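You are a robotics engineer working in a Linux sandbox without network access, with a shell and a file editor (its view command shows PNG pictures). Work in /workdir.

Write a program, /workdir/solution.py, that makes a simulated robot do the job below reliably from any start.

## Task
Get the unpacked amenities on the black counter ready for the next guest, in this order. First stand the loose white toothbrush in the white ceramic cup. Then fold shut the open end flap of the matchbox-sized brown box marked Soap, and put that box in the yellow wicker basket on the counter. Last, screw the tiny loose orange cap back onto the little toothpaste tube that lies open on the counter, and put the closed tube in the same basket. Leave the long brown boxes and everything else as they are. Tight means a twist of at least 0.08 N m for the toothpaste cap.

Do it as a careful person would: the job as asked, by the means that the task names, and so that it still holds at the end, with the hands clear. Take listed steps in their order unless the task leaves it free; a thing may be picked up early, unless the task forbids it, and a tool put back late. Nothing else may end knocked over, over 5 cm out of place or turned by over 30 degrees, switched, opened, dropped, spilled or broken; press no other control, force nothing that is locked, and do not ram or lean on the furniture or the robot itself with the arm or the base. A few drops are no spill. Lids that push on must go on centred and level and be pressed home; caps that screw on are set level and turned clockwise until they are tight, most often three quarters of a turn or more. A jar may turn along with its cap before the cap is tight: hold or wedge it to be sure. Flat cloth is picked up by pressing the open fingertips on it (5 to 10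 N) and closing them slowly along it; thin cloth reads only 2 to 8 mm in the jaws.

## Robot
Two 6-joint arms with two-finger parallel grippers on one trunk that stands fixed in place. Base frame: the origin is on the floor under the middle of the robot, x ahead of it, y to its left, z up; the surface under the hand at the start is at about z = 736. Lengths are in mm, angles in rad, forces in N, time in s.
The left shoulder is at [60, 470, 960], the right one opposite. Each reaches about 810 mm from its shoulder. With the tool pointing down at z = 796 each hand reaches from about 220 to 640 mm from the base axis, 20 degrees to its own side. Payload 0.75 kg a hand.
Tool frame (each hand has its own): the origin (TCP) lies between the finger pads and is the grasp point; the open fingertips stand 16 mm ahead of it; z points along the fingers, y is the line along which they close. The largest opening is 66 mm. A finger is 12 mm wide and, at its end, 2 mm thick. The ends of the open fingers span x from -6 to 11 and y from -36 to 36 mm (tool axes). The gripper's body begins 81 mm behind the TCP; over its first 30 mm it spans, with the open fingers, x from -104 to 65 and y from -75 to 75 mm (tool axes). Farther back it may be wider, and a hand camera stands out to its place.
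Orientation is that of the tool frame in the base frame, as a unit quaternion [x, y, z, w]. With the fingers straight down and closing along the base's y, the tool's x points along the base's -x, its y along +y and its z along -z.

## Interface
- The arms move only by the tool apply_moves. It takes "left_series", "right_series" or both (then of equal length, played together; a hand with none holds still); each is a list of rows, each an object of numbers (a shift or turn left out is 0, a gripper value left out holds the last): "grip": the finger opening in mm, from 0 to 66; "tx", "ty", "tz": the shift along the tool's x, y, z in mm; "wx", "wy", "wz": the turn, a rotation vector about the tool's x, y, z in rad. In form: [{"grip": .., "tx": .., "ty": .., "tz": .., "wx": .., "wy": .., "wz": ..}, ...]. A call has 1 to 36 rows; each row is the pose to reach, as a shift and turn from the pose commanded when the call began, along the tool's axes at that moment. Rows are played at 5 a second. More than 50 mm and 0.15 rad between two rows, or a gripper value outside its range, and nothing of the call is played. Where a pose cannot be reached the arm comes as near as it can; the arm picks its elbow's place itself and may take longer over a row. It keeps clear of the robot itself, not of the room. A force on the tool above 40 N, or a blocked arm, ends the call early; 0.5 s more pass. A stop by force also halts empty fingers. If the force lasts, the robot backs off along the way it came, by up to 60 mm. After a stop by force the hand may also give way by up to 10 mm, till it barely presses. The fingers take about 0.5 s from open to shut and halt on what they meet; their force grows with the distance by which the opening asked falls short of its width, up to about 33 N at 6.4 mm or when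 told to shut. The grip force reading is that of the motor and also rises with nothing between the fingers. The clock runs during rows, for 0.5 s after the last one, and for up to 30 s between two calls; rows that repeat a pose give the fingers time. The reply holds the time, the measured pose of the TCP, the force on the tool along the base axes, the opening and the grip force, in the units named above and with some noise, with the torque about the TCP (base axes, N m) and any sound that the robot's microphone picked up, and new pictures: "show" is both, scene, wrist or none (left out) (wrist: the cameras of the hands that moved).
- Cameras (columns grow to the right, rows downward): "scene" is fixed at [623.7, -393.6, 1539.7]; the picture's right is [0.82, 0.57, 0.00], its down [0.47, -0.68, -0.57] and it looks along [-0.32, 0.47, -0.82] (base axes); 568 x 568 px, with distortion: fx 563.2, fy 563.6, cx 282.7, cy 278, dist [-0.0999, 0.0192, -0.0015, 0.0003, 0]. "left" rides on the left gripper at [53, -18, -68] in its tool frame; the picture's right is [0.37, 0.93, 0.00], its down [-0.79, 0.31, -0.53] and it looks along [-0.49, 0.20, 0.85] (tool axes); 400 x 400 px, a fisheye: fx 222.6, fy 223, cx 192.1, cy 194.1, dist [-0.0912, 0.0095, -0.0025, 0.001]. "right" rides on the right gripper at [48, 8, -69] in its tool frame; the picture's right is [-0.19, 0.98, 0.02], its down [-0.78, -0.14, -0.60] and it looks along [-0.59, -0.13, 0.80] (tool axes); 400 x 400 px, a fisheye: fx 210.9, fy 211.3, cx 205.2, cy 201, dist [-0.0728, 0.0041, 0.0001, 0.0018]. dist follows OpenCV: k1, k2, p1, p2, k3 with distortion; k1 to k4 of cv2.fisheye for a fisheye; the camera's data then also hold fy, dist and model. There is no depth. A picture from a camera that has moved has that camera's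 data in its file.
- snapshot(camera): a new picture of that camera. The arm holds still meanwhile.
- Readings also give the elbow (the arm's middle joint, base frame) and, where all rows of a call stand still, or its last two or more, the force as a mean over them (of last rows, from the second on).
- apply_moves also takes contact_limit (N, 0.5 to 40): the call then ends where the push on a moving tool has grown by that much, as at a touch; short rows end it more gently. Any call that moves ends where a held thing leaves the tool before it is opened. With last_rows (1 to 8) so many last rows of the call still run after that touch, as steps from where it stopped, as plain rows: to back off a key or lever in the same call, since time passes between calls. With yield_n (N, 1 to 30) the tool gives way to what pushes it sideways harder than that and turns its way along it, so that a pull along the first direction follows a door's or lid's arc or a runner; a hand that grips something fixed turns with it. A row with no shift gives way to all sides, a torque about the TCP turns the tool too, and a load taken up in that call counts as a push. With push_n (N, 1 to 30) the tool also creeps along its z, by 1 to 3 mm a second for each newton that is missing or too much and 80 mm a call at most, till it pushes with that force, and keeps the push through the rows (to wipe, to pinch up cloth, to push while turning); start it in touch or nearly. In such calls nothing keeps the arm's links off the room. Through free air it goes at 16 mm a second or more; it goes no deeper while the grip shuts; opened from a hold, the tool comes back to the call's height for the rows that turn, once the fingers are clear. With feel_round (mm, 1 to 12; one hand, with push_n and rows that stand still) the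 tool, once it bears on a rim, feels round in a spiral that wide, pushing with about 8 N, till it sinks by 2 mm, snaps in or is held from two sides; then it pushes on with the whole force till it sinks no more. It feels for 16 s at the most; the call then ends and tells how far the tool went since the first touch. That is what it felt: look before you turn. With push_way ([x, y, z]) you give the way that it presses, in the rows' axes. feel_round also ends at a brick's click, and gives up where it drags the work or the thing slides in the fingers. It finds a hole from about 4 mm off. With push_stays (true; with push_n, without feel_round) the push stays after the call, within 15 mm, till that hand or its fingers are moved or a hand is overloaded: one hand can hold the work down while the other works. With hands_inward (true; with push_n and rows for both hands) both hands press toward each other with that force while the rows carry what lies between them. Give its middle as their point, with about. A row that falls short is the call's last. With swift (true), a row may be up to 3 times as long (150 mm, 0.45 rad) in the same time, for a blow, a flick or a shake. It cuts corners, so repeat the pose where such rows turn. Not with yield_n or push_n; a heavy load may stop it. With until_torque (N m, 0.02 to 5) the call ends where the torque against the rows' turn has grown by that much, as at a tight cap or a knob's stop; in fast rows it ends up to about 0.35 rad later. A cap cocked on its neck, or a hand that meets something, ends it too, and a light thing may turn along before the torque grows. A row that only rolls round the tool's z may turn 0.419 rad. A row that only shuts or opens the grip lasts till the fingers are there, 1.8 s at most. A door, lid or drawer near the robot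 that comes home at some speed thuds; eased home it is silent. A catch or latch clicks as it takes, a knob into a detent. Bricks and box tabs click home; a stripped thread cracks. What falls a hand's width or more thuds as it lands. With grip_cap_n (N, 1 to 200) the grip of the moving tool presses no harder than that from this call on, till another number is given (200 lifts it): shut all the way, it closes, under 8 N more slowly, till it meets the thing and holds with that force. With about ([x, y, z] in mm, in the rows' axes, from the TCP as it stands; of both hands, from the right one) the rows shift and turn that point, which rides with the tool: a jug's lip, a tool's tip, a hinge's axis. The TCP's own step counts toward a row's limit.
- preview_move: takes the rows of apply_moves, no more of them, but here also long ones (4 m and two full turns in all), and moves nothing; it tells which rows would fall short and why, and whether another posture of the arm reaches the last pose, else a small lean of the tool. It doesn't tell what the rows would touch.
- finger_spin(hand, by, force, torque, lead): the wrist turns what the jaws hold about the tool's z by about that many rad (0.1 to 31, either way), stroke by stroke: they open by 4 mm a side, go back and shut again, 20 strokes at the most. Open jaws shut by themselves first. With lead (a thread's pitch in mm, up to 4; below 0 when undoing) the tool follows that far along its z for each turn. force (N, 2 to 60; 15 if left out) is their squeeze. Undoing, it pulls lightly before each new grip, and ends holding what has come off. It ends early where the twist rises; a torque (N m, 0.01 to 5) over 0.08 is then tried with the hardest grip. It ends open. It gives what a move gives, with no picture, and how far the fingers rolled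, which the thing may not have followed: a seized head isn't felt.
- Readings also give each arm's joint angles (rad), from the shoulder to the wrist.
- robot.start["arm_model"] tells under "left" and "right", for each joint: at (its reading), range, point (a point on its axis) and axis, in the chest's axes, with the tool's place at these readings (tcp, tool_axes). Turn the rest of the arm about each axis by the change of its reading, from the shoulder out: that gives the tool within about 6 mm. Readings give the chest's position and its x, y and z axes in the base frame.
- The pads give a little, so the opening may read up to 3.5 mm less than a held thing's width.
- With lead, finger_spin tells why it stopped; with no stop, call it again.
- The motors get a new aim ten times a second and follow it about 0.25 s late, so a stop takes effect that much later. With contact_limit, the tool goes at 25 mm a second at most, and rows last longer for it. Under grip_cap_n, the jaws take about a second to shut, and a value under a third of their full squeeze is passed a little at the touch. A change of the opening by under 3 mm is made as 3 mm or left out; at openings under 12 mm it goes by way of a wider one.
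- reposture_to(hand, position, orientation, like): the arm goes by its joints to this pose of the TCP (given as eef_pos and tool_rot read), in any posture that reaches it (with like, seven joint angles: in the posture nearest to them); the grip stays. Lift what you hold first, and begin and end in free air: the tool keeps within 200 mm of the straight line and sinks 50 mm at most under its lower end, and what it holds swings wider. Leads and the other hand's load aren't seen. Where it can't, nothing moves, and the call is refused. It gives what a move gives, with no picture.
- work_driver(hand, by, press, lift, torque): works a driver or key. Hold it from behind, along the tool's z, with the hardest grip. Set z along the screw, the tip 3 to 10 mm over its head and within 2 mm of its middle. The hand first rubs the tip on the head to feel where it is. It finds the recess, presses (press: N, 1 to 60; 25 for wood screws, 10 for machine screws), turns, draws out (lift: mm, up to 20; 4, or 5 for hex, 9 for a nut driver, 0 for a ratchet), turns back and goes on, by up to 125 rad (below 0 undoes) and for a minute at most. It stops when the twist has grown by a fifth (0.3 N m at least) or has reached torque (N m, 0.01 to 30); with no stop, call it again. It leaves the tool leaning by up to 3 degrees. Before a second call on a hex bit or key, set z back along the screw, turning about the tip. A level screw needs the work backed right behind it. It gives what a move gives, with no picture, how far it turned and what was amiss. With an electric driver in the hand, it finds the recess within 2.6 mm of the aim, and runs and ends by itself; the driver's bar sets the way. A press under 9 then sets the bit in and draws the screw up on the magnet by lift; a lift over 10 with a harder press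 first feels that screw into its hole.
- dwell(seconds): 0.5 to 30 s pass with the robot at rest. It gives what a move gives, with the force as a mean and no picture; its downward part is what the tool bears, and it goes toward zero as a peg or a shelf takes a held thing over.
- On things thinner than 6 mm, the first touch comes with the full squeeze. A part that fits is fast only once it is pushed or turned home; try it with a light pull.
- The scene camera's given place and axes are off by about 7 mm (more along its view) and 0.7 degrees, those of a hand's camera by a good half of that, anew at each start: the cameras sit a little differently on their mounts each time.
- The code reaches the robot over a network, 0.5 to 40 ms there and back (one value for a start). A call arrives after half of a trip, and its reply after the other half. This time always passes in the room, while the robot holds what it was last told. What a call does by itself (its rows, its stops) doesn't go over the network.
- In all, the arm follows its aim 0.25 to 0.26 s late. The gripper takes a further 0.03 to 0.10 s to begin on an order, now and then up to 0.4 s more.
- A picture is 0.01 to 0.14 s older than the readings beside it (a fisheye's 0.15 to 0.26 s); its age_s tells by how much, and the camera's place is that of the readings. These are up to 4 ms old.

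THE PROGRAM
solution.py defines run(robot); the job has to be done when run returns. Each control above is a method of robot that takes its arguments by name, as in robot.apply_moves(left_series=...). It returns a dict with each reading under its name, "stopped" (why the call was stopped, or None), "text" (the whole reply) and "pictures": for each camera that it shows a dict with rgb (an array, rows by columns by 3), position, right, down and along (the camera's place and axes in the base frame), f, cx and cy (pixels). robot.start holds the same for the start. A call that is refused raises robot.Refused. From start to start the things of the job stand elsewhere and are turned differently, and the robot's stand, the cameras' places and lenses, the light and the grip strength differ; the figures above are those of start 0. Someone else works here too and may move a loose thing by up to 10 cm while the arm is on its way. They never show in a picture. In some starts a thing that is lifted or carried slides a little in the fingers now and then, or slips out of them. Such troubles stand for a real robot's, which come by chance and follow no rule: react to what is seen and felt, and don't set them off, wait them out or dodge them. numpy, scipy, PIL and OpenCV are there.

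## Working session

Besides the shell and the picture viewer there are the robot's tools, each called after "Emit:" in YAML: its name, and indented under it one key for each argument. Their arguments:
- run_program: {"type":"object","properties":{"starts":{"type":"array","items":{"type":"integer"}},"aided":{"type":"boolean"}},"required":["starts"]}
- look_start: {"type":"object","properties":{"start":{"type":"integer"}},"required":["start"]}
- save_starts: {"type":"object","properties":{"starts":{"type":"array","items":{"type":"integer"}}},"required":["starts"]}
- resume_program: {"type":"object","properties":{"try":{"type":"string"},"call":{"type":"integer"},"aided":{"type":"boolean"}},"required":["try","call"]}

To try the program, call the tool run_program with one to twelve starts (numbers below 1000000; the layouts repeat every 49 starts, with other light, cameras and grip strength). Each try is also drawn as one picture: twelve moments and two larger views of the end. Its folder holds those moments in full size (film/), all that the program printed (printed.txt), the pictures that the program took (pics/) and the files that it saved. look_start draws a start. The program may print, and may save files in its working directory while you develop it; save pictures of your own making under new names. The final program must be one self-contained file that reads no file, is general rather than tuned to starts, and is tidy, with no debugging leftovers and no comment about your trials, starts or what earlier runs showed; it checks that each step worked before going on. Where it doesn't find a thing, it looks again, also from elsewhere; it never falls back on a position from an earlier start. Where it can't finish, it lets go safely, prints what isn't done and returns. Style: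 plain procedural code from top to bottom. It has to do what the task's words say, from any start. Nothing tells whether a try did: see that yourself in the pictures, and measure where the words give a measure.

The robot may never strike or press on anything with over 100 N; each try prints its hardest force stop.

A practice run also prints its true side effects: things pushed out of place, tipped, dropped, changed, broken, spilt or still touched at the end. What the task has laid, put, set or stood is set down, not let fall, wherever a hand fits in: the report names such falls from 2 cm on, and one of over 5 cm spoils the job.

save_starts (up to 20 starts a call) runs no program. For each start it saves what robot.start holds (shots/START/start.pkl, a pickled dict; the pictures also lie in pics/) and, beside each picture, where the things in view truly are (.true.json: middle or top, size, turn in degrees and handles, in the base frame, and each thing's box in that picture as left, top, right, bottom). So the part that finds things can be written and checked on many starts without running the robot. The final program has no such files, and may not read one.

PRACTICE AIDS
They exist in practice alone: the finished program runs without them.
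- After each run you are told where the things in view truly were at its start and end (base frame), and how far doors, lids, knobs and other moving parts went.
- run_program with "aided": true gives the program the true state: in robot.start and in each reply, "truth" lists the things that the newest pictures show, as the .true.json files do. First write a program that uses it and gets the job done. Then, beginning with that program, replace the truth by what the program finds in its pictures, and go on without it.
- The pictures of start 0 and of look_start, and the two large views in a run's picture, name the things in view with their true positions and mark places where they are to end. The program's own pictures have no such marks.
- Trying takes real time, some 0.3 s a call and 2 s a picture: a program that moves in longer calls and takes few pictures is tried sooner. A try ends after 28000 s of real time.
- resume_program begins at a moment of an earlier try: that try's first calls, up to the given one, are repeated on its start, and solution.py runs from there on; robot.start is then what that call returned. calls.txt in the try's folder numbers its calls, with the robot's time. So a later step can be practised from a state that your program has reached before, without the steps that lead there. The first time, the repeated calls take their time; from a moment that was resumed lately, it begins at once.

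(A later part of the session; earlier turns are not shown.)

```bash
cd /workdir && cat parts/50*
```

```text
# ----------------------------------------------------------- finding things

def level_grid(low, high, cell):
    xs, ys = (np.arange(a, b, cell) for a, b in zip(low[:2], high[:2]))
    return np.stack(np.meshgrid(xs, ys, [W["counter"]], indexing="ij"), -1)[:, :, 0]


def colour_cast(camera):
    """The colour in which a camera shows the neutral counter."""
    colours = np.concatenate([sample(blur(view["picture"]["rgb"].astype(np.float32), 2), lens(view["picture"], view["rays"])[None])[0]
                              for view in W["views"] if view["camera"] == camera] or [np.ones((1, 3))])
    return np.median((colours + 1) / (colours.mean(1, keepdims=True) + 1), 0).astype(np.float32)


def balanced(view):
    """The picture without its colour cast, and the counter's brightness in it."""
    if "balanced" not in view:
        image = view["picture"]["rgb"].astype(np.float32) / colour_cast(view["camera"])
        at = pixels(view, level_grid((250, -400), (680, 400), 5))
        counter = sample(image.mean(2), at)[sample(view["free"], at) > 0]
        view["balanced"] = image, float(np.clip(np.percentile(np.append(counter, 30), 35), 12, 45))
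    return view["balanced"]


def top_view(views, grid):
    """Joins views on a level grid, in units of the counter's brightness. The middle one of them is free of glare."""
    layers = []
    for view in views:
        image, level = balanced(view)
        at = pixels(view, grid)
        layers.append(np.where(sample(view["free"], at)[..., None] > 0, sample(image, at) / level, np.inf))
    layers = np.array(layers)
    light = layers.sum(3)
    middle = np.maximum(np.isfinite(light).sum(0) - 1, 0) // 2
    chosen = np.take_along_axis(np.argsort(light, 0), middle[None], 0)
    return np.nan_to_num(np.take_along_axis(layers, chosen[..., None], 0)[0], posinf=1.0).astype(np.float32)


def ramp(values, low, high):
    return np.clip((values - low) / (high - low), 0, 1)


def likeness(name, colours):
    """How much each cell of a top view has a thing's colour, and how much it speaks against a free rim round it."""
    red, green, blue = np.moveaxis(blur(colours, 0.7) + 0.01, -1, 0)
    white, warm = ramp(blue, 1.8, 4), ramp(red - blue, 0.5, 1.7)
    if name == "brush":
        return white, white
    if name == "tube":
        return white * (0.55 + 0.9 * ramp(green / red, 1.08, 1.25)), white
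    if name == "cap":
        return 1.3 * warm * ramp(red / green, 1.25, 1.45), 2 * warm
    if name == "box":
        brown = ramp(red, 1.2, 2) * ramp(red / green, 1.04, 1.14) * ramp(green / blue, 1.5, 1.2)
        return brown, brown
    if name == "cup":
        ridge = 1.5 * ramp(blue / cv2.morphologyEx(blue, cv2.MORPH_OPEN, np.ones((5, 5))), 1.03, 1.3)
        return ridge * ramp(red / green, 1.22, 1.12) * ramp(green / blue, 1.3, 1.15), 0.4 * ridge
    yellow = ramp(red, 1.2, 2) * ramp(green / blue, 1.2, 1.5) * ramp(red / green, 1.0, 1.1)
    return yellow, yellow


def lightness(view):
    return 0.8 * np.sqrt(blur(balanced(view)[0][..., 2], 0.5))


def redness(view):
    image = blur(balanced(view)[0], 0.6)
    return 0.8 * (np.sqrt(image[..., 0]) - 0.6 * np.sqrt(image[..., 2]))


def yellowness(view):
    image = blur(balanced(view)[0], 0.8) + 8
    return 3 * ramp(image[..., 0] / image[..., 2], 1.1, 1.7)


def fine_lines(view):
    shade = np.log(balanced(view)[0].mean(2) + 10)
    return np.clip(25 * (blur(shade, 0.7) - blur(shade, 2)), 0, 3)


# Each thing has its own axes with z along it. A lying thing's x points down, its z to the head, neck or flap.
BODY = {
    "brush": rings([(-88.5, 1.5, 2), (-83, 3, 5), (10, 3, 5.3), (40, 2.5, 3), (55, 2.5, 3), (63, 2.5, 5.5), (84, 2.5, 5.5),
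                    (88.5, 2, 2.5)], 12),
    "tube": rings([(0, 2.9, 2.9), (-5.7, 2.9, 2.9), (-7.8, 6.1, 6.1), (-33.5, 5.1, 7.0), (-63, 0.8, 10.1)]),
    "cap": rings([(0, 5.9, 5.9), (10.6, 5.6, 5.6)]),
    "box": rings([(-26.3, 0.1, 19.3), (26.3, 0.1, 19.3)], 4) - 8 * EX,
    "cup": rings([(0, 35, 35), (101, 36.5, 36.5)], 32),
    "basket": rings([(0, 95, 95), (48, 110, 110)], 48)}
SIGNAL = {"brush": lightness, "tube": lightness, "cap": redness, "box": fine_lines, "cup": lightness, "basket": yellowness}
AXIS_HEIGHT = {"brush": 3.5, "tube": 6.6, "box": 8.0}
FOOTPRINT = {"brush": (88, 4.5, 9), "tube": (31, 7.5, 9), "cap": (6, 6, 9), "box": (28, 18, 14), "cup": (37, 37, 9),
             "basket": (92, 92, 30)}
LEVELS = {"brush": (5,), "tube": (9,), "cap": (8,), "box": (16,), "cup": (100,), "basket": (8, 44)}
FLOOR = {"cup": 6.0, "basket": 8.0}


def resting(name, x, y, yaw, floor=0.0):
    """The pose of a thing that lies or stands on a level floor."""
    if name not in AXIS_HEIGHT:
        return frame((x, y, W["counter"] + floor), turn(EZ * yaw))
    return frame((x, y, W["counter"] + floor + AXIS_HEIGHT[name]), turn(EZ * yaw) @ turn(EY * np.pi / 2))


def floor_at(name, points):
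    """How high over the counter a thing would rest at these places."""
    if name in FLOOR or "basket" not in W["pose"]:
        return 0 * points[..., 0]
    return FLOOR["basket"] * (np.linalg.norm(points[..., :2] - W["pose"]["basket"][:2, 3], axis=-1) < 85)


def body_of(name):
    body = BODY[name] * (W["scale"] if name in ("tube", "cap") else 1)
    return body[..., [1, 0, 2]] if name == "tube" and W["on_edge"] else body


def corners_of(name):
    return block((-8, 8), (-18.5, 0, 18.5), (-26, 0, 26)) if name == "box" else body_of(name).reshape(-1, 3)


def middle_of(name):
    return EZ * (body_of(name)[..., 2].min() + body_of(name)[..., 2].max()) / 2


def search(name, views, low, high):
    """The likeliest few poses of a thing in an area, by its colour and footprint. The cup is known by its rim."""
    long, wide, rim = FOOTPRINT[name]
    cell = 4.0 if name == "basket" else 2.0
    half = int(np.hypot(long, wide) + rim) // int(cell) + 1
    grid = level_grid(np.subtract(low, half * cell), np.add(high, half * cell), cell)
    floor = floor_at(name, grid)
    inner, outer = np.min([likeness(name, top_view(views, grid + EZ * (floor[..., None] + level))) for level in LEVELS[name]], 0)
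    across = np.moveaxis(np.mgrid[-half:half + 1, -half:half + 1], 0, -1) * cell
    yaws = np.arange(0, np.pi, 4 / long if long > wide else np.pi)
    scores = []
    for yaw in yaws:
        u, v = np.moveaxis(across @ turn(EZ * yaw)[:2, :2], -1, 0)
        outside = np.maximum(np.abs(u) - long, np.abs(v) - wide) if long > wide else np.hypot(u, v) - long
        inside, around = (outside <= 0) & ((outside > -5) | (name != "cup")), (outside > rim / 3) & (outside < rim)
        score = cv2.filter2D(inner, -1, inside / inside.sum()) - 1.5 * cv2.filter2D(outer, -1, around / around.sum())
        scores.append(np.pad(score[half:-half, half:-half], half))
    best, poses = np.max(scores, 0), []
    W["debug2"] = []
    while len(poses) < 3 and best.max() > max(0.18, 0.6 * np.max(scores)):
        i, j = np.unravel_index(best.argmax(), best.shape)
        W["debug2"].append(round(float(best.max()), 2))
        yaw = yaws[np.argmax([score[i, j] for score in scores])]
        poses.append(resting(name, *grid[i, j, :2], yaw, floor[i, j]) @ frame(-middle_of(name) * (name in AXIS_HEIGHT)))
        cv2.circle(best, (int(j), int(i)), half, 0, -1)
    return poses


def nearest_views(views, points, count):
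    """The views that show most of the points, the sharpest first."""
    shown = [view for view in views if sample(view["free"], pixels(view, points)[None]).mean() > 0.4]
    return sorted(shown, key=lambda view: length(view["pose"][:3, 3] - points.mean(0)) / view["picture"]["f"])[:count]


def fit_resting(name, pose, views, reaches):
    """Fits a resting thing's outline. Returns the share of it that was found, the pose and what else was learnt."""
    middle = frame(placed(pose, middle_of(name)))

    def posed(x):
        return nudged(middle, np.array([x[0], x[1], 0, 0, 0, x[2]])) @ inverse(middle) @ pose

    sights = [(view, SIGNAL[name](view), lambda x: placed(posed(x), body_of(name) * (1 + x[3])))
              for view in nearest_views(views, placed(pose, corners_of(name)), 4)]
    if not sights:
        return 0.0, pose, {}
    x, support = fit_outlines(sights, np.zeros(4), np.array([5, 5, 5, 0.02 if name == "tube" else 1e-5]), reaches)
    facts = {"scale": float(np.clip(W["scale"] * (1 + x[3]), 0.88, 1.14)), "on_edge": W["on_edge"]}
    return np.mean(sorted(support)[len(support) // 2:]), posed(x), facts


def refine(name, guesses, views, reaches):
    """Notes the best fit that one of these poses leads to, if it is a good one. Tells whether it is."""
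    on_edge, fits = W["on_edge"], []
    for state in (not on_edge, on_edge) if name == "tube" else (on_edge,):
        W["on_edge"] = state
        fits += [fit_resting(name, pose, views, reaches) for pose in guesses]
    support, pose, facts = max(fits, key=lambda fit: fit[0])
    W["debug"] = np.round([fit[0] for fit in fits], 2)
    if support > 0.45:
        W["pose"][name] = pose
        W.update(facts)
    return support > 0.45


def shown_at(views, signal, points):
    """The mean of a signal over each row of points, in the views that show them."""
    total, count = 0, 1e-3
    for view in views:
        at = pixels(view, points)
        free = sample(view["free"], at)
        total, count = total + (sample(signal(view), at) * free).sum(1), count + free.sum(1)
    return total / count


def flap_lines(pose, views, slants=range(90, 166, 4)):
    """How clearly a flap's edges show at the box's front end, at the best of some slants (0 degrees is shut)."""
    rim = [(0.5, -18), (0.7, -18), (0.9, -18), (0.5, 18), (0.7, 18), (0.9, 18)] + [(1, y) for y in range(-18, 19, 4)]
    flaps = [[(15.5 * out * np.cos(angle) - 8, y, 25.5 + 15.5 * out * np.sin(angle)) for out, y in rim]
             for angle in np.radians(slants)]
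    return shown_at(views, fine_lines, placed(pose, flaps)).max()


def front_cue(name, pose, views):
    """A number that is greater when the pose has the box or the brush the right way round."""
    views = nearest_views(views, placed(pose, corners_of(name)), 4)
    if not views:
        return 0.0
    if name == "box":
        return pose[:3, 2] @ W["pose"][name][:3, 2] if W["folded"] else flap_lines(pose, views)
    tail = block([-2], (-3, 0, 3), range(-80, -35, 3))
    return shown_at(views, lambda view: np.sqrt(balanced(view)[0].min(2)), placed(pose, tail)[None])[0]


def ways_round(name, pose, views):
    """Of a pose and its reverse, those that a thing may have."""
    both = [pose, pose @ frame(2 * middle_of(name), turn(EX * np.pi))]
    if name in ("box", "brush"):
        return [max(both, key=lambda way: front_cue(name, way, views))]
    return both if name == "tube" else [pose]


def beige(view):
    image, level = balanced(view)
    red, _, blue = np.moveaxis(cv2.erode(blur(image, 0.7), np.ones((3, 3))) + 1, -1, 0)
    return ramp(red / blue, 1.15, 1.35) * ramp(blue / level, 1, 4)


def handles_toward_x(pose, views):
    """The basket's pose, turned so that its two handles lie on its x axis."""
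    turns = [pose @ frame(axes=turn(EZ * yaw)) for yaw in np.radians(range(0, 180, 4))]
    handles = block((-97, 97), range(-30, 31, 5), [63])
    return turns[shown_at(views, beige, np.array([placed(way, handles) for way in turns])).argmax()]


def find(name, views, near=None):
    """Looks for a thing, all over the counter or near a place, and notes its pose. Tells whether it is there."""
    low, high = (230, -430), (730 if name in FLOOR else 610, 430)
    if near is not None:
        low, high = near[:2] - 115, np.minimum(near[:2] + 115, (730 if name in FLOOR else 690, 450))
    for pose in search(name, views, low, high):
        guesses = [way for shift in {"box": (-7, 0, 7), "brush": (-14, 0, 14)}.get(name, (0,))
                   for way in ways_round(name, pose @ frame(EZ * shift), views)]
        if refine(name, guesses, views, (8, 4, 2) if name in FLOOR else (5, 2.5, 1.5)):
            pose = W["pose"][name]
            W["pose"][name] = handles_toward_x(pose, views) if name == "basket" else ways_round(name, pose, views)[0]
            return True
    return False
```

```bash
cd /workdir && cat parts/60* parts/70*
```

```text
# ---------------------------------------------------------------- planning

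MAP_CELL = 3.0
MAP = np.stack(np.meshgrid(np.arange(0, 900, MAP_CELL), np.arange(-720, 720, MAP_CELL), indexing="ij"), -1)
OPEN = {"brush": 30, "tube": 32, "cap": 26, "box": 66}
TOO_COSTLY = 25.0


def disc(radius):
    return cv2.getStructuringElement(cv2.MORPH_ELLIPSE, (2 * round(radius / MAP_CELL) + 1,) * 2)


def map_cells(points):
    cells = np.clip(np.rint((points[..., :2] - MAP[0, 0]) / MAP_CELL).astype(int), 0, np.array(MAP.shape[:2]) - 1)
    return cells[..., 0], cells[..., 1]


def map_counter(views):
    """Notes where all views agree on the marble's pattern. Wide patches where they don't may be tall things."""
    patterns = [pattern(view) for view in views]
    total, squares = sum(spots for spots, _ in patterns), sum(spots ** 2 for spots, _ in patterns)
    count = sum(1.0 * (seen > 0) for _, seen in patterns)
    agreement = blur((total ** 2 - squares) / (count ** 2 - count + 1), 6)
    W["bare"] = (sample(agreement, (MAP - GRID[0, 0])[..., ::-1] / CELL) > 0.15).astype(np.uint8)
    unknown = (W["bare"] == 0) & (MAP[..., 0] > 340)
    for name in set(FLOOR) & set(W["pose"]):
        unknown &= np.linalg.norm(MAP - W["pose"][name][:2, 3], axis=2) > FOOTPRINT[name][0] + 40
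    W["clutter"] = 190.0 * cv2.dilate(cv2.erode(unknown.astype(np.uint8), disc(21)), disc(42))


def relief(without=None):
    """The heights of what stands on the counter: as they are, and with a margin round them."""
    heights = np.where(MAP[..., 0] < 185, 105.0, 0.0)
    for name, pose in W["pose"].items():
        own = np.zeros(heights.shape)
        x, y = np.moveaxis((MAP - pose[:2, 3]) @ pose[:2, :2], -1, 0)
        if name == "cup":
            own = np.interp(np.hypot(x, y), (30, 31, 38, 39), (FLOOR[name], 102, 102, 0))
        elif name == "basket":
            own = np.interp(np.hypot(x, y), (80, 96, 110, 111), (FLOOR[name], 52, 52, 0))
            own[(np.abs(np.abs(x) - 97) < 12) & (np.abs(y) < 45)] = 72
        elif name != without and name not in W["held"].values():
            corners = placed(pose, corners_of(name))
            cv2.fillConvexPoly(own, cv2.convexHull(np.column_stack(map_cells(corners)[::-1]).astype(np.int32)),
                               corners[:, 2].max() - W["counter"])
        heights = np.maximum(heights, own)
    return heights, np.maximum(cv2.dilate(heights, disc(15)), W["clutter"])


def hand_points(width):
    """Points on the surface of a hand whose jaws are this wide."""
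    points = [block((-2.5 - 0.3 * back, 7.5 + 0.25 * back), np.outer((-1, 1), (width / 2, width / 2 + 3 + 0.4 * back)).ravel(),
                    [TIP - back]) for back in range(0, 78, 7)]
    points += [block((-25, 20), np.linspace(-76, 76, 9), (-65, -105)), block((43, 64), (-25, 0, 25), (-72, -97))]
    points += [block([x], (-22, 0, 22), [z]) for x, z in ((-62, -105), (-82, -99), (-103, -93), (-120, -124), (-80, -143))]
    return np.concatenate(points + [block((-42, 35), (-40, 0, 40), range(-260, -110, 28))])


def crowding(poses, points, heights):
    """How badly points that ride with the tool get into things, or near them, at each pose."""
    at = np.einsum("nij,pj->npi", poses[:, :3, :3], points) + poses[:, None, :3, 3]
    cells, above = map_cells(at), at[..., 2] - W["counter"]
    margin = np.clip(-0.2 * points[:, 2], 0, 20)
    return (np.maximum(heights[0][cells] + 0.2 * margin - above, 0).max(1)
            + 0.05 * np.maximum(heights[1][cells] + margin - above, 0).max(1))


def stretch(hand, poses):
    """Grows as the arm straightens, where it gets unsteady."""
    reach = np.linalg.norm(poses[:, :3, 3] - 200 * poses[:, :3, 2] - W["arm"][hand]["points"][1], axis=1)
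    return (np.maximum(reach - 490, 0) / 40) ** 2 + np.maximum(reach - 585, 0) + (np.maximum(260 - reach, 0) / 40) ** 2


def cramp(hand, pose):
    """Grows as joints near their limits or the wrist straightens, at a pose and above it."""
    worst = 0.0
    for lift in (0, 80):
        q = angles_for(hand, shifted(pose, EZ * lift))
        if q is None:
            return np.inf
        low, high = W["arm"][hand]["range"].T
        room = np.minimum(q - low, high - q).min()
        worst = max(worst, np.inf if room < 0.04 else 8 * max(0.2 - room, 0) + 40 * max(0.55 - q[4], 0) ** 2)
    return worst


def easiest(hand, poses, costs, points, heights, limit=TOO_COSTLY):
    """The lowest whole cost among tool poses, and that pose's number."""
    poses = np.array(poses)
    turns = np.linalg.norm(poses[:, :3, :3] - tool(hand)[:3, :3], axis=(1, 2))
    costs = costs + stretch(hand, poses) + 0.2 * turns + 2.5 * (1 + poses[:, 2, 2]) ** 2
    near = np.flatnonzero(costs < limit)
    costs[near] += crowding(poses[near], points, heights)
    best = np.inf, None
    for k in np.argsort(costs):
        if costs[k] >= min(limit, best[0]):
            break
        cost = costs[k] + cramp(hand, poses[k])
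        if cost < min(limit, best[0]):
            best = cost, k
    return best


def grasp(point, floor, yaw, pitch, across=2.5):
    """The tool pose that has a point between the pads and the fingertips just over a floor."""
    axes = pointing_down(yaw, pitch)
    ahead = (point[2] - floor - 5 * abs(np.sin(pitch))) / np.cos(pitch)
    return frame(point - axes @ [across, 0, TIP - ahead], axes)


def holds(name):
    """Ways to hold a thing: its pose in the tool's axes, and a cost."""
    pose, floor = resting(name, 0, 0, 0), W["counter"]
    if name == "cap":
        return [(inverse(grasp(placed(pose, middle_of(name)), floor + 1.8, yaw, 0, 1.3)) @ pose, 0.0)
                for yaw in np.radians(range(0, 360, 20))]
    along, gap, yaw, cost = {"brush": (25, 0, 0, 3), "tube": (-23, 0.5, 0, 0.5), "box": (0, 3, np.pi / 2, 0.5)}[name]
    return [(inverse(grasp(placed(pose, EZ * along), floor + gap, yaw + back, pitch)) @ pose, cost * pitch ** 2)
            for back in (0, np.pi) for pitch in np.radians((-39, -32, -25, 0, 20, 35, 45))]


def laid(name, spots, floor, tilts=(0,)):
    """Poses and costs of a thing that is about to be let go just over spots of a floor."""
    poses, costs, heights = [], [], relief(name)
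    for tilt, yaw in itertools.product(np.radians(tilts), np.radians(range(0, 360, 15))):
        settled = np.array([resting(name, x, y, yaw, floor) @ frame(-middle_of(name) * (name != "cap")) for x, y, _ in spots])
        pose = resting(name, 0, 0, yaw) @ frame(axes=turn((EZ if name == "box" else EY) * tilt))
        pose = shifted(pose, -placed(pose, middle_of(name)))
        height = W["counter"] + floor - placed(pose, corners_of(name))[:, 2].min()
        poses += [shifted(pose, (x, y, height)) for x, y, _ in spots]
        costs.append(np.array(spots)[:, 2] + 8 * tilt ** 2 + crowding(settled, corners_of(name), heights))
    return np.array(poses), np.concatenate(costs)


def in_basket(name):
    x, y = W["pose"]["basket"][:2, 3]
    spots = [(x + a, y + b, abs(np.hypot(a, b) - 30) / 12) for a, b in itertools.product(range(-40, 41, 10), repeat=2)
             if np.hypot(a, b) < 43 and (a + b) % 20 == 0]
    return laid(name, spots, FLOOR["basket"] + 4, (-15, 0, 15))


def on_counter(name):
    room = cv2.erode(W["bare"] * (relief(name)[1] == 0), disc(48))
    spots = [(x, y, np.hypot(x - 340, y) / 100 + 5 * (room[map_cells(np.array([x, y]))] == 0))
             for x, y in itertools.product(range(310, 420, 25), range(-125, 150, 25))]
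    return laid(name, sorted(spots, key=lambda spot: spot[2])[:25], 1.5)


def in_cup(name):
    poses = []
    for way, spin in itertools.product(np.radians(range(0, 360, 45)), np.radians(range(0, 360, 10))):
        axes = turn(np.cross(EZ, heading(way)) * 0.17) @ turn(EZ * spin)
        tail = W["pose"]["cup"][:3, 3] - 16 * heading(way) + EZ * (FLOOR["cup"] + 4)
        poses.append(frame(tail - axes[:, 2] * BODY[name][0, 0, 2], axes))
    return np.array(poses), np.zeros(len(poses))


def loaded_hand(name, hold):
    return np.concatenate([hand_points(OPEN[name]), placed(hold, corners_of(name)[::2])])


def plan_release(hand, name, hold, places, limit=TOO_COSTLY):
    """The cost and the tool pose of the best among places for a held thing."""
    poses = places[0] @ inverse(hold)
    points = hand_points(OPEN[name]) if name == "brush" else loaded_hand(name, hold)
    cost, k = easiest(hand, poses, places[1], points, relief(name), limit)
    return cost, None if k is None else poses[k]


def plan_grasp(name, places=None, hands=HANDS, ways=None):
    """The cost, the hand and the hold with which a thing is best taken and, if places are given, put in one of them."""
    heights, points = relief(name), hand_points(OPEN[name])
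    options = [(easiest(hand, [W["pose"][name] @ inverse(hold)], cost, points, heights)[0], hand, hold)
               for hand in hands for hold, cost in ways or holds(name)]
    best = TOO_COSTLY, None, None
    for cost, hand, hold in sorted(options, key=lambda option: option[0]):
        if places and cost < best[0]:
            cost += plan_release(hand, name, hold, places, best[0] - cost)[0]
        if cost < best[0]:
            best = cost, hand, hold
    return best


# ------------------------------------------------------------ looking round

# Stops of the right hand, which the left one mirrors: x, y, height, yaw, pitch and lean.
TOUR = ((380, 140, 130, -80, 0, 0), (440, 210, 220, -25, 0, 10), (330, 150, 190, 0, 0, -15), (480, 150, 260, 10, 35, 0),
        (430, 150, 140, 35, 0, 0), (340, 260, 130, 70, 0, 20), (380, 150, 120, 130, 0, 0), (400, 180, 180, 175, -20, 0))
PARK = (300, 250, 260, 33, 34, 0)
SURVEYS = (((420, 250, 240, 60, 20, 0), (340, 130, 230, 0, 20, 0), PARK),
           ((480, 340, 260, 40, 15, 0), (490, 140, 250, 20, 30, 0), (320, 140, 230, 120, 0, 0), PARK))


def stop_pose(hand, x, y, height, yaw, pitch, lean):
    side = SIDE[hand]
    return frame((x, side * y, W["counter"] + height), pointing_down(*np.radians([-side * yaw, pitch, -side * lean])))


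def high_route(hand, goal):
    """A swing to a pose, with the shoulder raised midway by as much as it takes to clear what stands there."""
    route, name = np.array(swing_route(hand, goal)), W["held"][hand]
    points, heights = loaded_hand(name, W["hold"][hand]) if name else hand_points(66), relief()
    options = []
    for rise in np.arange(0, 0.5, 0.07):
        way = np.linspace(angles(hand), route[-1], len(route) + int(40 * rise) + 1)
        way[:, 1] -= rise * np.sin(np.linspace(0, np.pi, len(way)))
        poses = np.array([shifted(true_pose(hand, q), -20 * EZ) for q in way])
        options.append((crowding(poses, points, heights).max() + 3 * rise, list(way[1:])))
        if options[-1][0] <= 3 * rise:
            break
    return min(options, key=lambda option: option[0])[1]


def travel(goals, **options):
    """Swings hands to poses: empty ones open, full ones checked for their load."""
    routes = {hand: high_route(hand, goal) for hand, goal in goals.items()}
    check(follow(routes, {hand: 66 for hand in goals if not W["held"][hand]}, **options))
    for hand in HANDS:
        if W["held"][hand]:
            confirm_hold(hand)


def park(hands=HANDS):
    travel({hand: stop_pose(hand, *PARK) for hand in hands})


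def tour(stops):
    """Takes both hands through stops and returns their pictures, with the scene's at the end."""
    views = []
    for stop in stops:
        travel({hand: stop_pose(hand, *stop) for hand in HANDS}, show="both" if stop is PARK else "wrist")
        views += last_views()
    return views


def find_again(name, views):
    """Looks for a thing round the place where it was last seen. Cup and basket are known by a part of their outline too."""
    pose = W["pose"].get(name)
    return pose is not None and (find(name, views, placed(pose, middle_of(name)))
                                 or name in FLOOR and refine(name, [pose], views, (5, 2.5, 1.5)))


def lies_in_basket(name, views):
    return (find_again("basket", views) and find_again(name, views)
            and floor_at(name, placed(W["pose"][name], middle_of(name))) > 0)


def stands_in_cup(views):
    """Whether two views agree on a light stem that leans on the cup's rim and rises above it."""
    if not find_again("cup", views):
        return False
    stems = [np.outer(np.linspace(1.05, 1.45, 9), 29 * (heading(way) + heading(way + askew)) + EZ * rise)
             + EZ * FLOOR["cup"] - 29 * heading(way + askew)
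             for way in np.radians(range(0, 360, 3)) for askew in np.linspace(-0.75, 0.75, 7) for rise in (89, 94, 99)]
    scores = []
    for view in views:
        at = pixels(view, placed(W["pose"]["cup"], stems))
        scores.append(np.sort(sample(fine_lines(view), at) * sample(view["clear"], at), 1)[:, 2])
    print('  in cup', np.sort(scores, 0)[-2].max())
    return np.sort(scores, 0)[-2].max() > 1.8


def look_until(seen, words):
    """Looks from where the cameras are, then from other places, until a test on the pictures holds."""
    if not (seen(glance()) or any(seen(tour(stops)) for stops in SURVEYS)):
        raise Trouble("cannot see " + words)


def locate(name):
    look_until(lambda views: find_again(name, views) or find(name, views), "the " + name)


def take_stock(views):
    """Looks for all things that are not held. Returns the names of those that were found."""
    return [name for name in BODY if not holder(name) and find_again(name, views)]


def need(*names):
    """Makes sure of where these things are."""
    found = take_stock(glance())
    for name in names:
        if name not in found and not holder(name):
            locate(name)


# ------------------------------------------------------- taking and putting

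SQUEEZE = {"brush": 200, "tube": 200, "cap": 200, "box": 6}
HELD_WIDTH = {"brush": (2, 14), "tube": (5, 20), "cap": (5, 14), "box": (42, 58)}


def holder(name):
    return next((hand for hand in HANDS if W["held"][hand] == name), None)


def holds_it(hand):
    name = W["held"][hand]
    return name is not None and HELD_WIDTH[name][0] < opening(hand) < HELD_WIDTH[name][1]


def confirm_hold(hand):
    if not holds_it(hand):
        raise Trouble("the %s is not in the %s hand" % (W["held"][hand], hand))


def apart(a, b):
    """How far two poses are from each other, with a turn counted at 40 mm from its axis."""
    return length(a[:3, 3] - b[:3, 3]) + 40 * length(turn_of(a[:3, :3].T @ b[:3, :3]))


def moved(name, before):
    """How far a thing's ends are from where they were at an earlier pose."""
    ends = middle_of(name) + np.outer((-30, 30), EZ)
    return np.linalg.norm(placed(before, ends) - placed(W["pose"][name], ends), axis=1).max()


def hover(name, plan, leeway):
    """Brings a hand over a thing as a plan says, anew if that thing has moved meanwhile. Returns the hand and the plan's aim."""
    for _ in range(4):
        hand, above, aim = plan()
        planned, other = W["pose"][name], OTHER[hand]
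        if not W["held"][other] and apart(tool(other), stop_pose(other, *PARK)) > 30:
            park([other])
        travel({hand: above})
        locate(name)
        if moved(name, planned) < leeway:
            if apart(tool(hand), above) > 30:
                travel({hand: above})
            return hand, aim
        take_stock(last_views())
    raise Trouble("the %s does not stay in its place" % name)


def hover_over(name, grasp_plan):
    """Brings the open hand over a thing. Returns the hand and the hold."""
    def plan():
        _, hand, hold = grasp_plan()
        if hand is None:
            raise Trouble("no hand can get at the " + name)
        return hand, shifted(W["pose"][name] @ inverse(hold), EZ * 70), hold

    return hover(name, plan, 10)


def come_down(hand, name, hold, heights):
    """Lowers the hand to a thing in steps, and aims anew from pictures while it is well above it."""
    for height in heights:
        slide(hand, shifted(W["pose"][name] @ inverse(hold), EZ * height), step=4 + height / 5,
              grip=OPEN[name] if height < 30 else None, show="wrist" if height > 15 else "none")
        if height > 15:
            refine(name, [W["pose"][name]], last_views(), (3, 1.5, 1))


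def lift(hand, name, hold):
    W["held"][hand], W["hold"][hand] = name, frame((inverse(tool(hand)) @ W["pose"][name])[:3, 3] * (1, 0, 1), hold[:3, :3])
    confirm_hold(hand)
    slide(hand, shifted(tool(hand), EZ * 60))
    confirm_hold(hand)


def take(name, plan):
    hand, hold = hover_over(name, plan)
    come_down(hand, name, hold, (40, 20, 9, 3, 0))
    set_grip(hand, 0, SQUEEZE[name])
    lift(hand, name, hold)


def put(name, places, vessel=None):
    """Sets a held thing down in the best of its places, after a last look at the cup or basket that takes it."""
    def plan():
        _, pose = plan_release(hand, name, W["hold"][hand], places(name))
        if pose is None:
            raise Trouble("the %s hand cannot set the %s down" % (hand, name))
        way = (pose @ W["hold"][hand])[:3, 2] * 120 if vessel == "cup" else EZ * 75
        return hand, shifted(pose, way), (pose, way)

    hand = holder(name)
    if vessel:
        _, (goal, up) = hover(vessel, plan, 4)
    else:
        _, above, (goal, up) = plan()
        travel({hand: above})
    slide(hand, shifted(goal, unit(up) * 12), step=10)
    slide(hand, goal, step=4)
    confirm_hold(hand)
    W["held"][hand], W["pose"][name] = None, goal @ W["hold"][hand]
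    set_grip(hand, OPEN[name])
    back = goal @ frame(-70 * EZ) if vessel == "cup" else goal
    slide(hand, back, shifted(back, EZ * 70))


def carry(name, places, vessel=None):
    if not holder(name):
        take(name, lambda: plan_grasp(name, places(name)))
    put(name, places, vessel)


def lay_ready(name, hand, hold):
    """Lays a thing on the counter where a hand can take it with a given hold."""
    poses, costs = on_counter(name)
    heights, points = relief(name), hand_points(OPEN[name])
    costs = np.array([easiest(hand, [pose @ inverse(hold)], cost, points, heights, 12)[0] for pose, cost in zip(poses, costs)])
    carry(name, lambda _: (poses, costs))


def stow(name, places, vessel):
    """Puts a thing in the cup or basket, by way of the counter and another hold where that is much easier."""
    hand, targets = holder(name), places(name)
    direct = (plan_release(hand, name, W["hold"][hand], targets) if hand else plan_grasp(name, targets))[0]
    if direct > 8:
        cost, hand, hold = min(((cost + plan_release(hand, name, hold, targets)[0], hand, hold)
                                for hand in HANDS for hold, cost in holds(name)), key=lambda option: option[0])
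        if cost + 4 < min(direct, TOO_COSTLY):
            lay_ready(name, hand, hold)
    carry(name, places, vessel)
    park()


# Stages of folding: the wiping fingertip's place beyond and above the hinge, the other one's height over the box,
# the width of the jaws, and how far the hand presses down.
WIPE = ((-1, 20, 11, 38, 0), (-1, 12, 3, 38, 0), (-1, 9, 0, 38, 2.5), (3, 8, 0, 42, 2.5), (7.5, 5, 0, 46, 2.5),
        (8, 1, 0, 46, 0.5), (7, -5, 1.5, 46, 0), (3.5, -10, 1.5, 46, 0))


def fold_flap():
    """Wipes the flap down with one finger, while the other keeps the box from sliding and tipping."""
    hand, hold = hover_over("box", lambda: plan_grasp("box"))
    come_down(hand, "box", hold, (50, 38))
    W["heard"] = ""
    for out, above, guard, width, press in WIPE:
        wiper = frame((-8 - above, 0, 25.5 + out), turn(EY * np.arcsin((guard - above) / width)))
        pose = shifted(W["pose"]["box"] @ wiper @ frame((-5, 0, -width / 2)) @ inverse(hold), -EZ * press)
        slide(hand, pose, step=3, grip=width, rest=3, free=guard > 2)
    away = shifted(pose, W["pose"]["box"][:3, 2] * 5)
    slide(hand, shifted(away, EZ * 3), shifted(away, EZ * 50), step=6, show="wrist")
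    views, W["folded"] = last_views(), True
    if find_again("box", views):
        print('  flap', flap_lines(W["pose"]["box"], views) - flap_lines(W["pose"]["box"], views, range(2, 90, 4)))
        if flap_lines(W["pose"]["box"], views) > flap_lines(W["pose"]["box"], views, range(2, 90, 4)) + 0.3:
            W["folded"] = False
            raise Trouble("the flap still stands open")


def latch_flap():
    """Squeezes the box end to end until the flap clicks home, and lifts it."""
    def plan():
        whole = plan_grasp("box", in_basket("box"))
        return whole if whole[0] < 10 else plan_grasp("box")

    hand, hold = hover_over("box", plan)
    come_down(hand, "box", hold, (40, 22, 9, 3, 0))
    for force in (5, 9, 14, 20):
        set_grip(hand, 0, force)
        if "click" in W["heard"]:
            set_grip(hand, 0, SQUEEZE["box"])
            W["shut"] = True
            return lift(hand, "box", hold)
    raise Trouble("the flap did not click shut")
```

```bash
cd /workdir && cat parts/80* parts/85*; cat dev/ed.py dev/o2.sh dev/p.py
```

```text
# --------------------------------------------------------- closing the tube

ROLL_LIMIT = 2.85
HOME = -4.0
TIGHT = 0.08
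WRIST_FRICTION = 0.12
FACE_TO_FACE = np.diag([-1.0, 1.0, -1.0])
CAP_HOLD = frame((2, 0, TIP + 2), FACE_TO_FACE)


def rolled(pose, angle):
    return pose @ frame(axes=turn(EZ * angle))


def neck():
    """The pose of the held tube's neck, in the right hand's reckoning."""
    return shifted(tool("left") @ W["hold"]["left"], -W["between"])


def cap_on_neck():
    """Where the right hand holds the cap's mouth, in the neck's axes."""
    return (inverse(neck()) @ tool("right") @ W["hold"]["right"])[:3, 3]


def facing(tube, gap, roll=None):
    """The right hand's pose with the cap's mouth a gap before the neck: at a roll angle, or with its camera on top."""
    pose = tube @ frame(EZ * gap, FACE_TO_FACE)
    q = angles_for("right", pose @ frame(-EZ * TIP))
    if roll is not None and q is not None:
        pose = rolled(pose, roll - q[5])
    return pose @ frame(-W["hold"]["right"][:3, 3])


def meeting_place():
    """A pose for the tube, neck raised toward the right hand, at which both hands have room."""
    poses = np.array([frame((x, y, W["counter"] + height), turn(EZ * yaw) @ turn(EY * tilt)) for x, y, height, yaw, tilt in
                      itertools.product((350, 320, 290), (25, 0), (120, 150, 180), np.radians((-90, -80)), np.radians((55, 62)))])
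    heights, points = relief(), hand_points(OPEN["cap"])
    rights = poses @ frame(EZ * 20, FACE_TO_FACE)
    costs = (np.max([crowding(rolled(rights, roll), points, heights) for roll in np.arange(0, 6.2, 0.4)], 0)
             + stretch("right", rights) + [cramp("right", pose) for pose in rights] + (poses[:, 2, 3] - W["counter"]) / 100)
    _, goal = plan_release("left", "tube", W["hold"]["left"], (poses, costs))
    if goal is None:
        raise Trouble("the hands have no room to meet")
    return goal @ W["hold"]["left"]


def measure_pair(views, spread, reaches):
    """Fits the tube's place in the fingers, the cap's in the fingers or on the neck, and the offset between the hands.

    Returns how much of the cap's outline the last pictures show in that place."""
    cap_hand = holder("cap") or "left"

    def held(x):
        tube = W["hold"]["left"] @ nudged(frame(-23 * EZ), np.append(x[:5], 0)) @ frame(23 * EZ)
        in_fingers = nudged(W["hold"]["right"], np.array([*x[5:8], 0, x[8], 0]))
        return {"tube": tube, "cap": in_fingers if cap_hand == "right" else tube @ frame(EZ * (W["depth"] + x[7]))}

    def sight(view, name, hand):
        def body(x):
            size = 1 + (x[12] * (EX + EY) if name == "tube" else x[13])
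            offset = (W["between"] + x[9:12]) * ((hand == "right") - (view["camera"] == "right"))
            return placed(shifted(view["hands"][hand][0] @ held(x)[name], offset), body_of(name) * size)

        return dict(view, clear=view["framed"]), SIGNAL[name](view), body

    sights = [sight(view, name, hand) for name, hand in (("tube", "left"), ("cap", cap_hand)) for view in views]
    spreads = np.append(spread * np.array([1, 0.5, 2, 2, 4, 2, 0.3, 2, 2] + [1 if cap_hand == "right" else 0.01] * 3), (0.04, 0.04))
    x, support = fit_outlines(sights, 0 * spreads, spreads, reaches)
    print('  fit', x[:12].round(1), x[12:], np.round(support[len(views) - 2:len(views)] + support[-2:], 2))
    x[8] = 0
    W["hold"] = {**W["hold"], cap_hand: held(x)["cap"], "left": held(x)["tube"]}
    W["between"] = W["between"] + x[9:12]
    W["depth"] = cap_on_neck()[2] if cap_hand == "right" else W["depth"] + x[7]
    return np.mean(support[-2:])


def take_tube():
    """The left hand takes the tube with its neck toward the hand's camera."""
    def plan():
        return plan_grasp("tube", None, ["left"], ways)

    ways = [(hold, cost) for hold, cost in holds("tube") if hold[0, 2] > 0 and hold[2, 2] > 0.3]
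    if plan()[0] > 5:
        lay_ready("tube", "left", ways[-1][0])
    take("tube", plan)


def roll_to(angle):
    start = W["aim"]["right"]
    by = angle - angles("right")[5]
    check(play({"right": [rolled(start, part) for part in np.linspace(0, by, int(abs(by) / 0.25) + 2)[1:]]}))


def advance(shift, angle=0.0):
    """Shifts the right hand's aim in the neck's axes while it turns round the cap's axis."""
    start, pivot = W["aim"]["right"], frame(W["hold"]["right"][:3, 3])
    parts = np.linspace(0, 1, int(angle / 0.14) + 2)[1:]
    path = [shifted(rolled(start @ pivot, angle * part) @ inverse(pivot), neck()[:3, :3] @ shift * part) for part in parts]
    return play({"right": path + path[-1:]})


def bring_together():
    W["between"], place = np.zeros(3), meeting_place()
    travel({"right": facing(place, 60)})
    slide("left", place @ inverse(W["hold"]["left"]))


def line_up(rolls):
    """Measures cap and neck at some turns of the wrist, from so far that neither hides the other."""
    views = []
    for roll in rolls:
        slide("right", facing(neck(), 28, roll), step=5, free=W["depth"] > 3)
        views += glance("wrist")
        for hand in HANDS:
            confirm_hold(hand)
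        measure_pair(views, *((3, (8, 5, 3, 2, 1)) if len(views) == 2 else (1, (3, 2, 1))))


def push_on(aside):
    """Moves the cap onto the neck in small steps, steered by the readings, until it lags behind them."""
    expected = np.inf
    for _ in range(20):
        off = cap_on_neck() - aside
        if off[2] < -3 or off[2] > expected + 2:
            break
        step = 0.6 if 0 < off[2] < 3 else 1.0
        expected = (off[2] if off[2] > 1.8 else min(expected, off[2])) - step
        check(advance(-0.7 * np.clip(off, -2, 2) * (1, 1, 0) - EZ * step))


def seat_cap():
    """Slips the cap over the neck. Where it rests on the rim instead, it is tried a little to each side."""
    roll = angles("right")[5]
    for count in range(20):
        aside = np.sqrt(count) * heading(2.4 * count) * (0.4, 0.17, 0)
        line_up(roll + np.array((0, -0.7, 0.4, 0) if count % 5 == 0 else (0,)))
        for gap in (12, 5):
            slide("right", facing(neck() @ frame(aside), gap, roll), step=3)
        push_on(aside)
        measure_pair(glance("wrist", ["left"]), 0.3, (2, 1))
        rep('pushed %s' % aside[:2].round(1))
        if W["depth"] < -1 and length(cap_on_neck()[:2]) < 3:
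            return
    raise Trouble("the cap does not go on the neck")


def stroke():
    """Turns the cap as far as the wrist goes. Counts the signs that it is tight: a high twist, or pads that roll on it."""
    signs, seat = 0, (inverse(tool("right")) @ neck())[0, 3]
    while angles("right")[5] < ROLL_LIMIT and signs < 3:
        angle = min(0.4, ROLL_LIMIT + 0.05 - angles("right")[5])
        if advance(-EZ * 0.3 * angle * (W["depth"] > HOME), angle) or not holds_it("right"):
            break
        twist = -read_pose(W["reply"], "right")[:3, 2] @ W["reply"]["right_wrist_torque"]
        print(' T%d' % (100 * twist), end='')
        signs += int(twist > TIGHT + WRIST_FRICTION)
        if abs((inverse(tool("right")) @ neck())[0, 3] - seat) > 2.5:
            print(' roll', end='')
            return signs + 1
    return signs


def regrip():
    W["hold"]["right"] = CAP_HOLD
    roll_to(-ROLL_LIMIT)
    for gap in (10, 4, 0):
        slide("right", facing(neck(), W["depth"] + gap, -ROLL_LIMIT), step=4)
    set_grip("right", 0)
    W["held"]["right"] = "cap"


def let_go_of_cap():
    """Takes the right hand off the cap, and looks whether that sits on the neck and how deep."""
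    W["held"]["right"] = None
    set_grip("right", OPEN["cap"])
    slide("right", facing(neck(), W["depth"] + 18, angles("right")[5]), step=4, rest=0, free=False)
    roll_to(angles_for("right", facing(neck(), 18))[5])
    confirm_hold("left")
    W["capped"] = measure_pair(glance("wrist"), 1, (4, 2, 1)) > 0.45
    if not W["capped"]:
        raise Trouble("the cap has come off the neck")


def screw_tight():
    """Turns the cap stroke by stroke, until it is down on the tube's shoulder and has shown there thrice to be tight."""
    total = 0
    for _ in range(10):
        if not holder("cap"):
            regrip()
        before, signs = W["depth"], stroke()
        let_go_of_cap()
        rep('off %.1f' % W['depth'])
        total = total + (signs or W["depth"] > before - 0.5) if W["depth"] < HOME * W["scale"] else 0
        if total >= 3:
            return
    raise Trouble("the cap does not get tight")


# ------------------------------------------------------------------ the job

def begin(robot):
    start = robot.start
    W.clear()
    W.update(robot=robot, counter=736.0, heard="", scale=1.0, pose={}, hold={}, held=dict.fromkeys(HANDS), clutter=0.0,
             between=np.zeros(3), depth=0.0, folded=False, shut=False, capped=False, on_edge=False,
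             arm={hand: read_arm(start, hand) for hand in HANDS},
             aim={hand: read_pose(start, hand) for hand in HANDS},
             sag={hand: np.array([0, -6.5, 1.2, 0, -1.5, 0]) / 1000 for hand in HANDS},
             errors={"left": 0 * ARM_SPREAD, "right": 0 * ARM_SPREAD, "scene": 0 * SCENE_SPREAD})
    note(start)


def get_bearings():
    views = [make_view(W["robot"].start, camera) for camera in ("scene", *HANDS)] + tour(TOUR)
    survey = tour(SURVEYS[0])
    print("calibration", calibrate(views + survey), len(W["views"]))
    for name in BODY:
        find(name, survey)
    map_counter(W["views"])


def stand_brush():
    need("cup", "brush")
    stow("brush", in_cup, "cup")
    look_until(stands_in_cup, "the brush standing in the cup")
    del W["pose"]["brush"]


def shut_box():
    if not W["shut"]:
        need("basket", "box")
        fold_flap()
        latch_flap()


def fill_basket(name):
    if not holder(name):
        need("basket", name)
    if holder(name) or not lies_in_basket(name, last_views()):
        stow(name, in_basket, "basket")
        look_until(lambda views: lies_in_basket(name, views), "the %s in the basket" % name)


def close_tube():
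    need(*["tube"] if W["capped"] else ["tube", "cap"])
    take_tube()
    travel({"left": shifted(meeting_place() @ inverse(W["hold"]["left"]), EY * 140)})
    if W["capped"]:
        W["hold"]["right"] = CAP_HOLD
        bring_together()
        let_go_of_cap()
    else:
        take("cap", lambda: plan_grasp("cap", None, ["right"]))
        bring_together()
        seat_cap()
        W["capped"] = True
        del W["pose"]["cap"]
    screw_tight()
    slide("right", facing(neck(), 60))
    park(["right"])


def withdraw(hand):
    """Takes a hand back and up from whatever it was at."""
    name = W["held"][hand]
    if not holds_it(hand) or name == "cap" and W["capped"]:
        W["held"][hand] = None
        set_grip(hand, min(66, opening(hand) + 16))
    if tool(hand)[2, 3] < W["counter"] + 220:
        back = tool(hand) @ frame(-25 * EZ)
        slide(hand, back, shifted(back, EZ * 50), free=False)


def lay_aside(hand):
    if W["held"][hand]:
        put(W["held"][hand], on_counter)
        park([hand])


def attempt(action, *arguments):
    """Tells whether an action went through."""
    try:
        action(*arguments)
    except (Trouble, W["robot"].Refused) as trouble:
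        say("Trouble:", trouble)
        return False
    return True


def clear_hands():
    """After a mishap, lays what the hands still hold on the counter and takes them out of the way."""
    for action in (withdraw, lambda hand: park([hand]), lay_aside):
        for hand in ("right", "left"):
            attempt(action, hand)


STEPS = (("finding the things", get_bearings), ("standing the toothbrush in the cup", stand_brush),
         ("shutting the soap box", shut_box), ("putting the soap box in the basket", fill_basket, "box"),
         ("screwing the cap on the tube", close_tube), ("putting the tube in the basket", fill_basket, "tube"))


import re
def sub(path, old, new):
    path='/workdir/parts/'+[f for f in __import__('os').listdir('/workdir/parts') if f.startswith(str(path))][0]
    s=open(path).read(); assert s.count(old)==1,(path,old,s.count(old)); open(path,'w').write(s.replace(old,new))
def func(name, new):
    import glob
    for path in glob.glob('/workdir/parts/*.py'):
        s=open(path).read()
        if '\ndef %s('%name in s:
            a=s.index('\ndef %s('%name)+1; m=re.search(r'\n\n\n|\Z', s[a:]); b=a+m.end()
            open(path,'w').write(s[:a]+(new.strip('\n')+'\n\n\n' if new.strip() else '')+s[b:]); return
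    raise Exception('no '+name)
#!/bin/bash
cd /workdir; n=${1:-$(ls runs | tail -1 | cut -c1-3)}
for d in runs/${n}*; do echo "== $d"; grep -av '^$' $d/printed.txt | grep -av KEEP | python3 -c "
import sys,re
o=''
for l in sys.stdin:
    l=re.sub(r'\[ +','[',re.sub(r' +',' ',l.rstrip()))
    if l.startswith(' creep'): o+=l[6:]
    else:
        if o: print(o); o=''
        print(l[:240])
"; done
# usage: p.py run first last [cams] [size] [half]: montage of the program's pictures
exec(open('/workdir/dev/lib.py').read())
run=sys.argv[1];L=load(run);a,b=int(sys.argv[2]),int(sys.argv[3])
cams=sys.argv[4] if len(sys.argv)>4 else 'lr';size=int(sys.argv[5]) if len(sys.argv)>5 else 200;half=float(sys.argv[6]) if len(sys.argv)>6 else 130
ims=[]
for i,(_,k,r) in enumerate(L):
    if a<=i<=b:
        for c in r['pictures']:
            if c[0] in cams:
                v=make_view(r,c)
                im=crop(v,[310,330],230,size/460,.7) if c=='scene' else crop(v,placed(v['hands'][c][0],[0,0,20]) if half<200 else [200,200],half,size/2/half,.7)
                cv2.putText(im,'%d%s'%(i,c[0]),(3,12),0,.45,(0,255,255));ims.append(im)
montage(ims,min(len(ims),1000//size),'/tmp/a.png')
```

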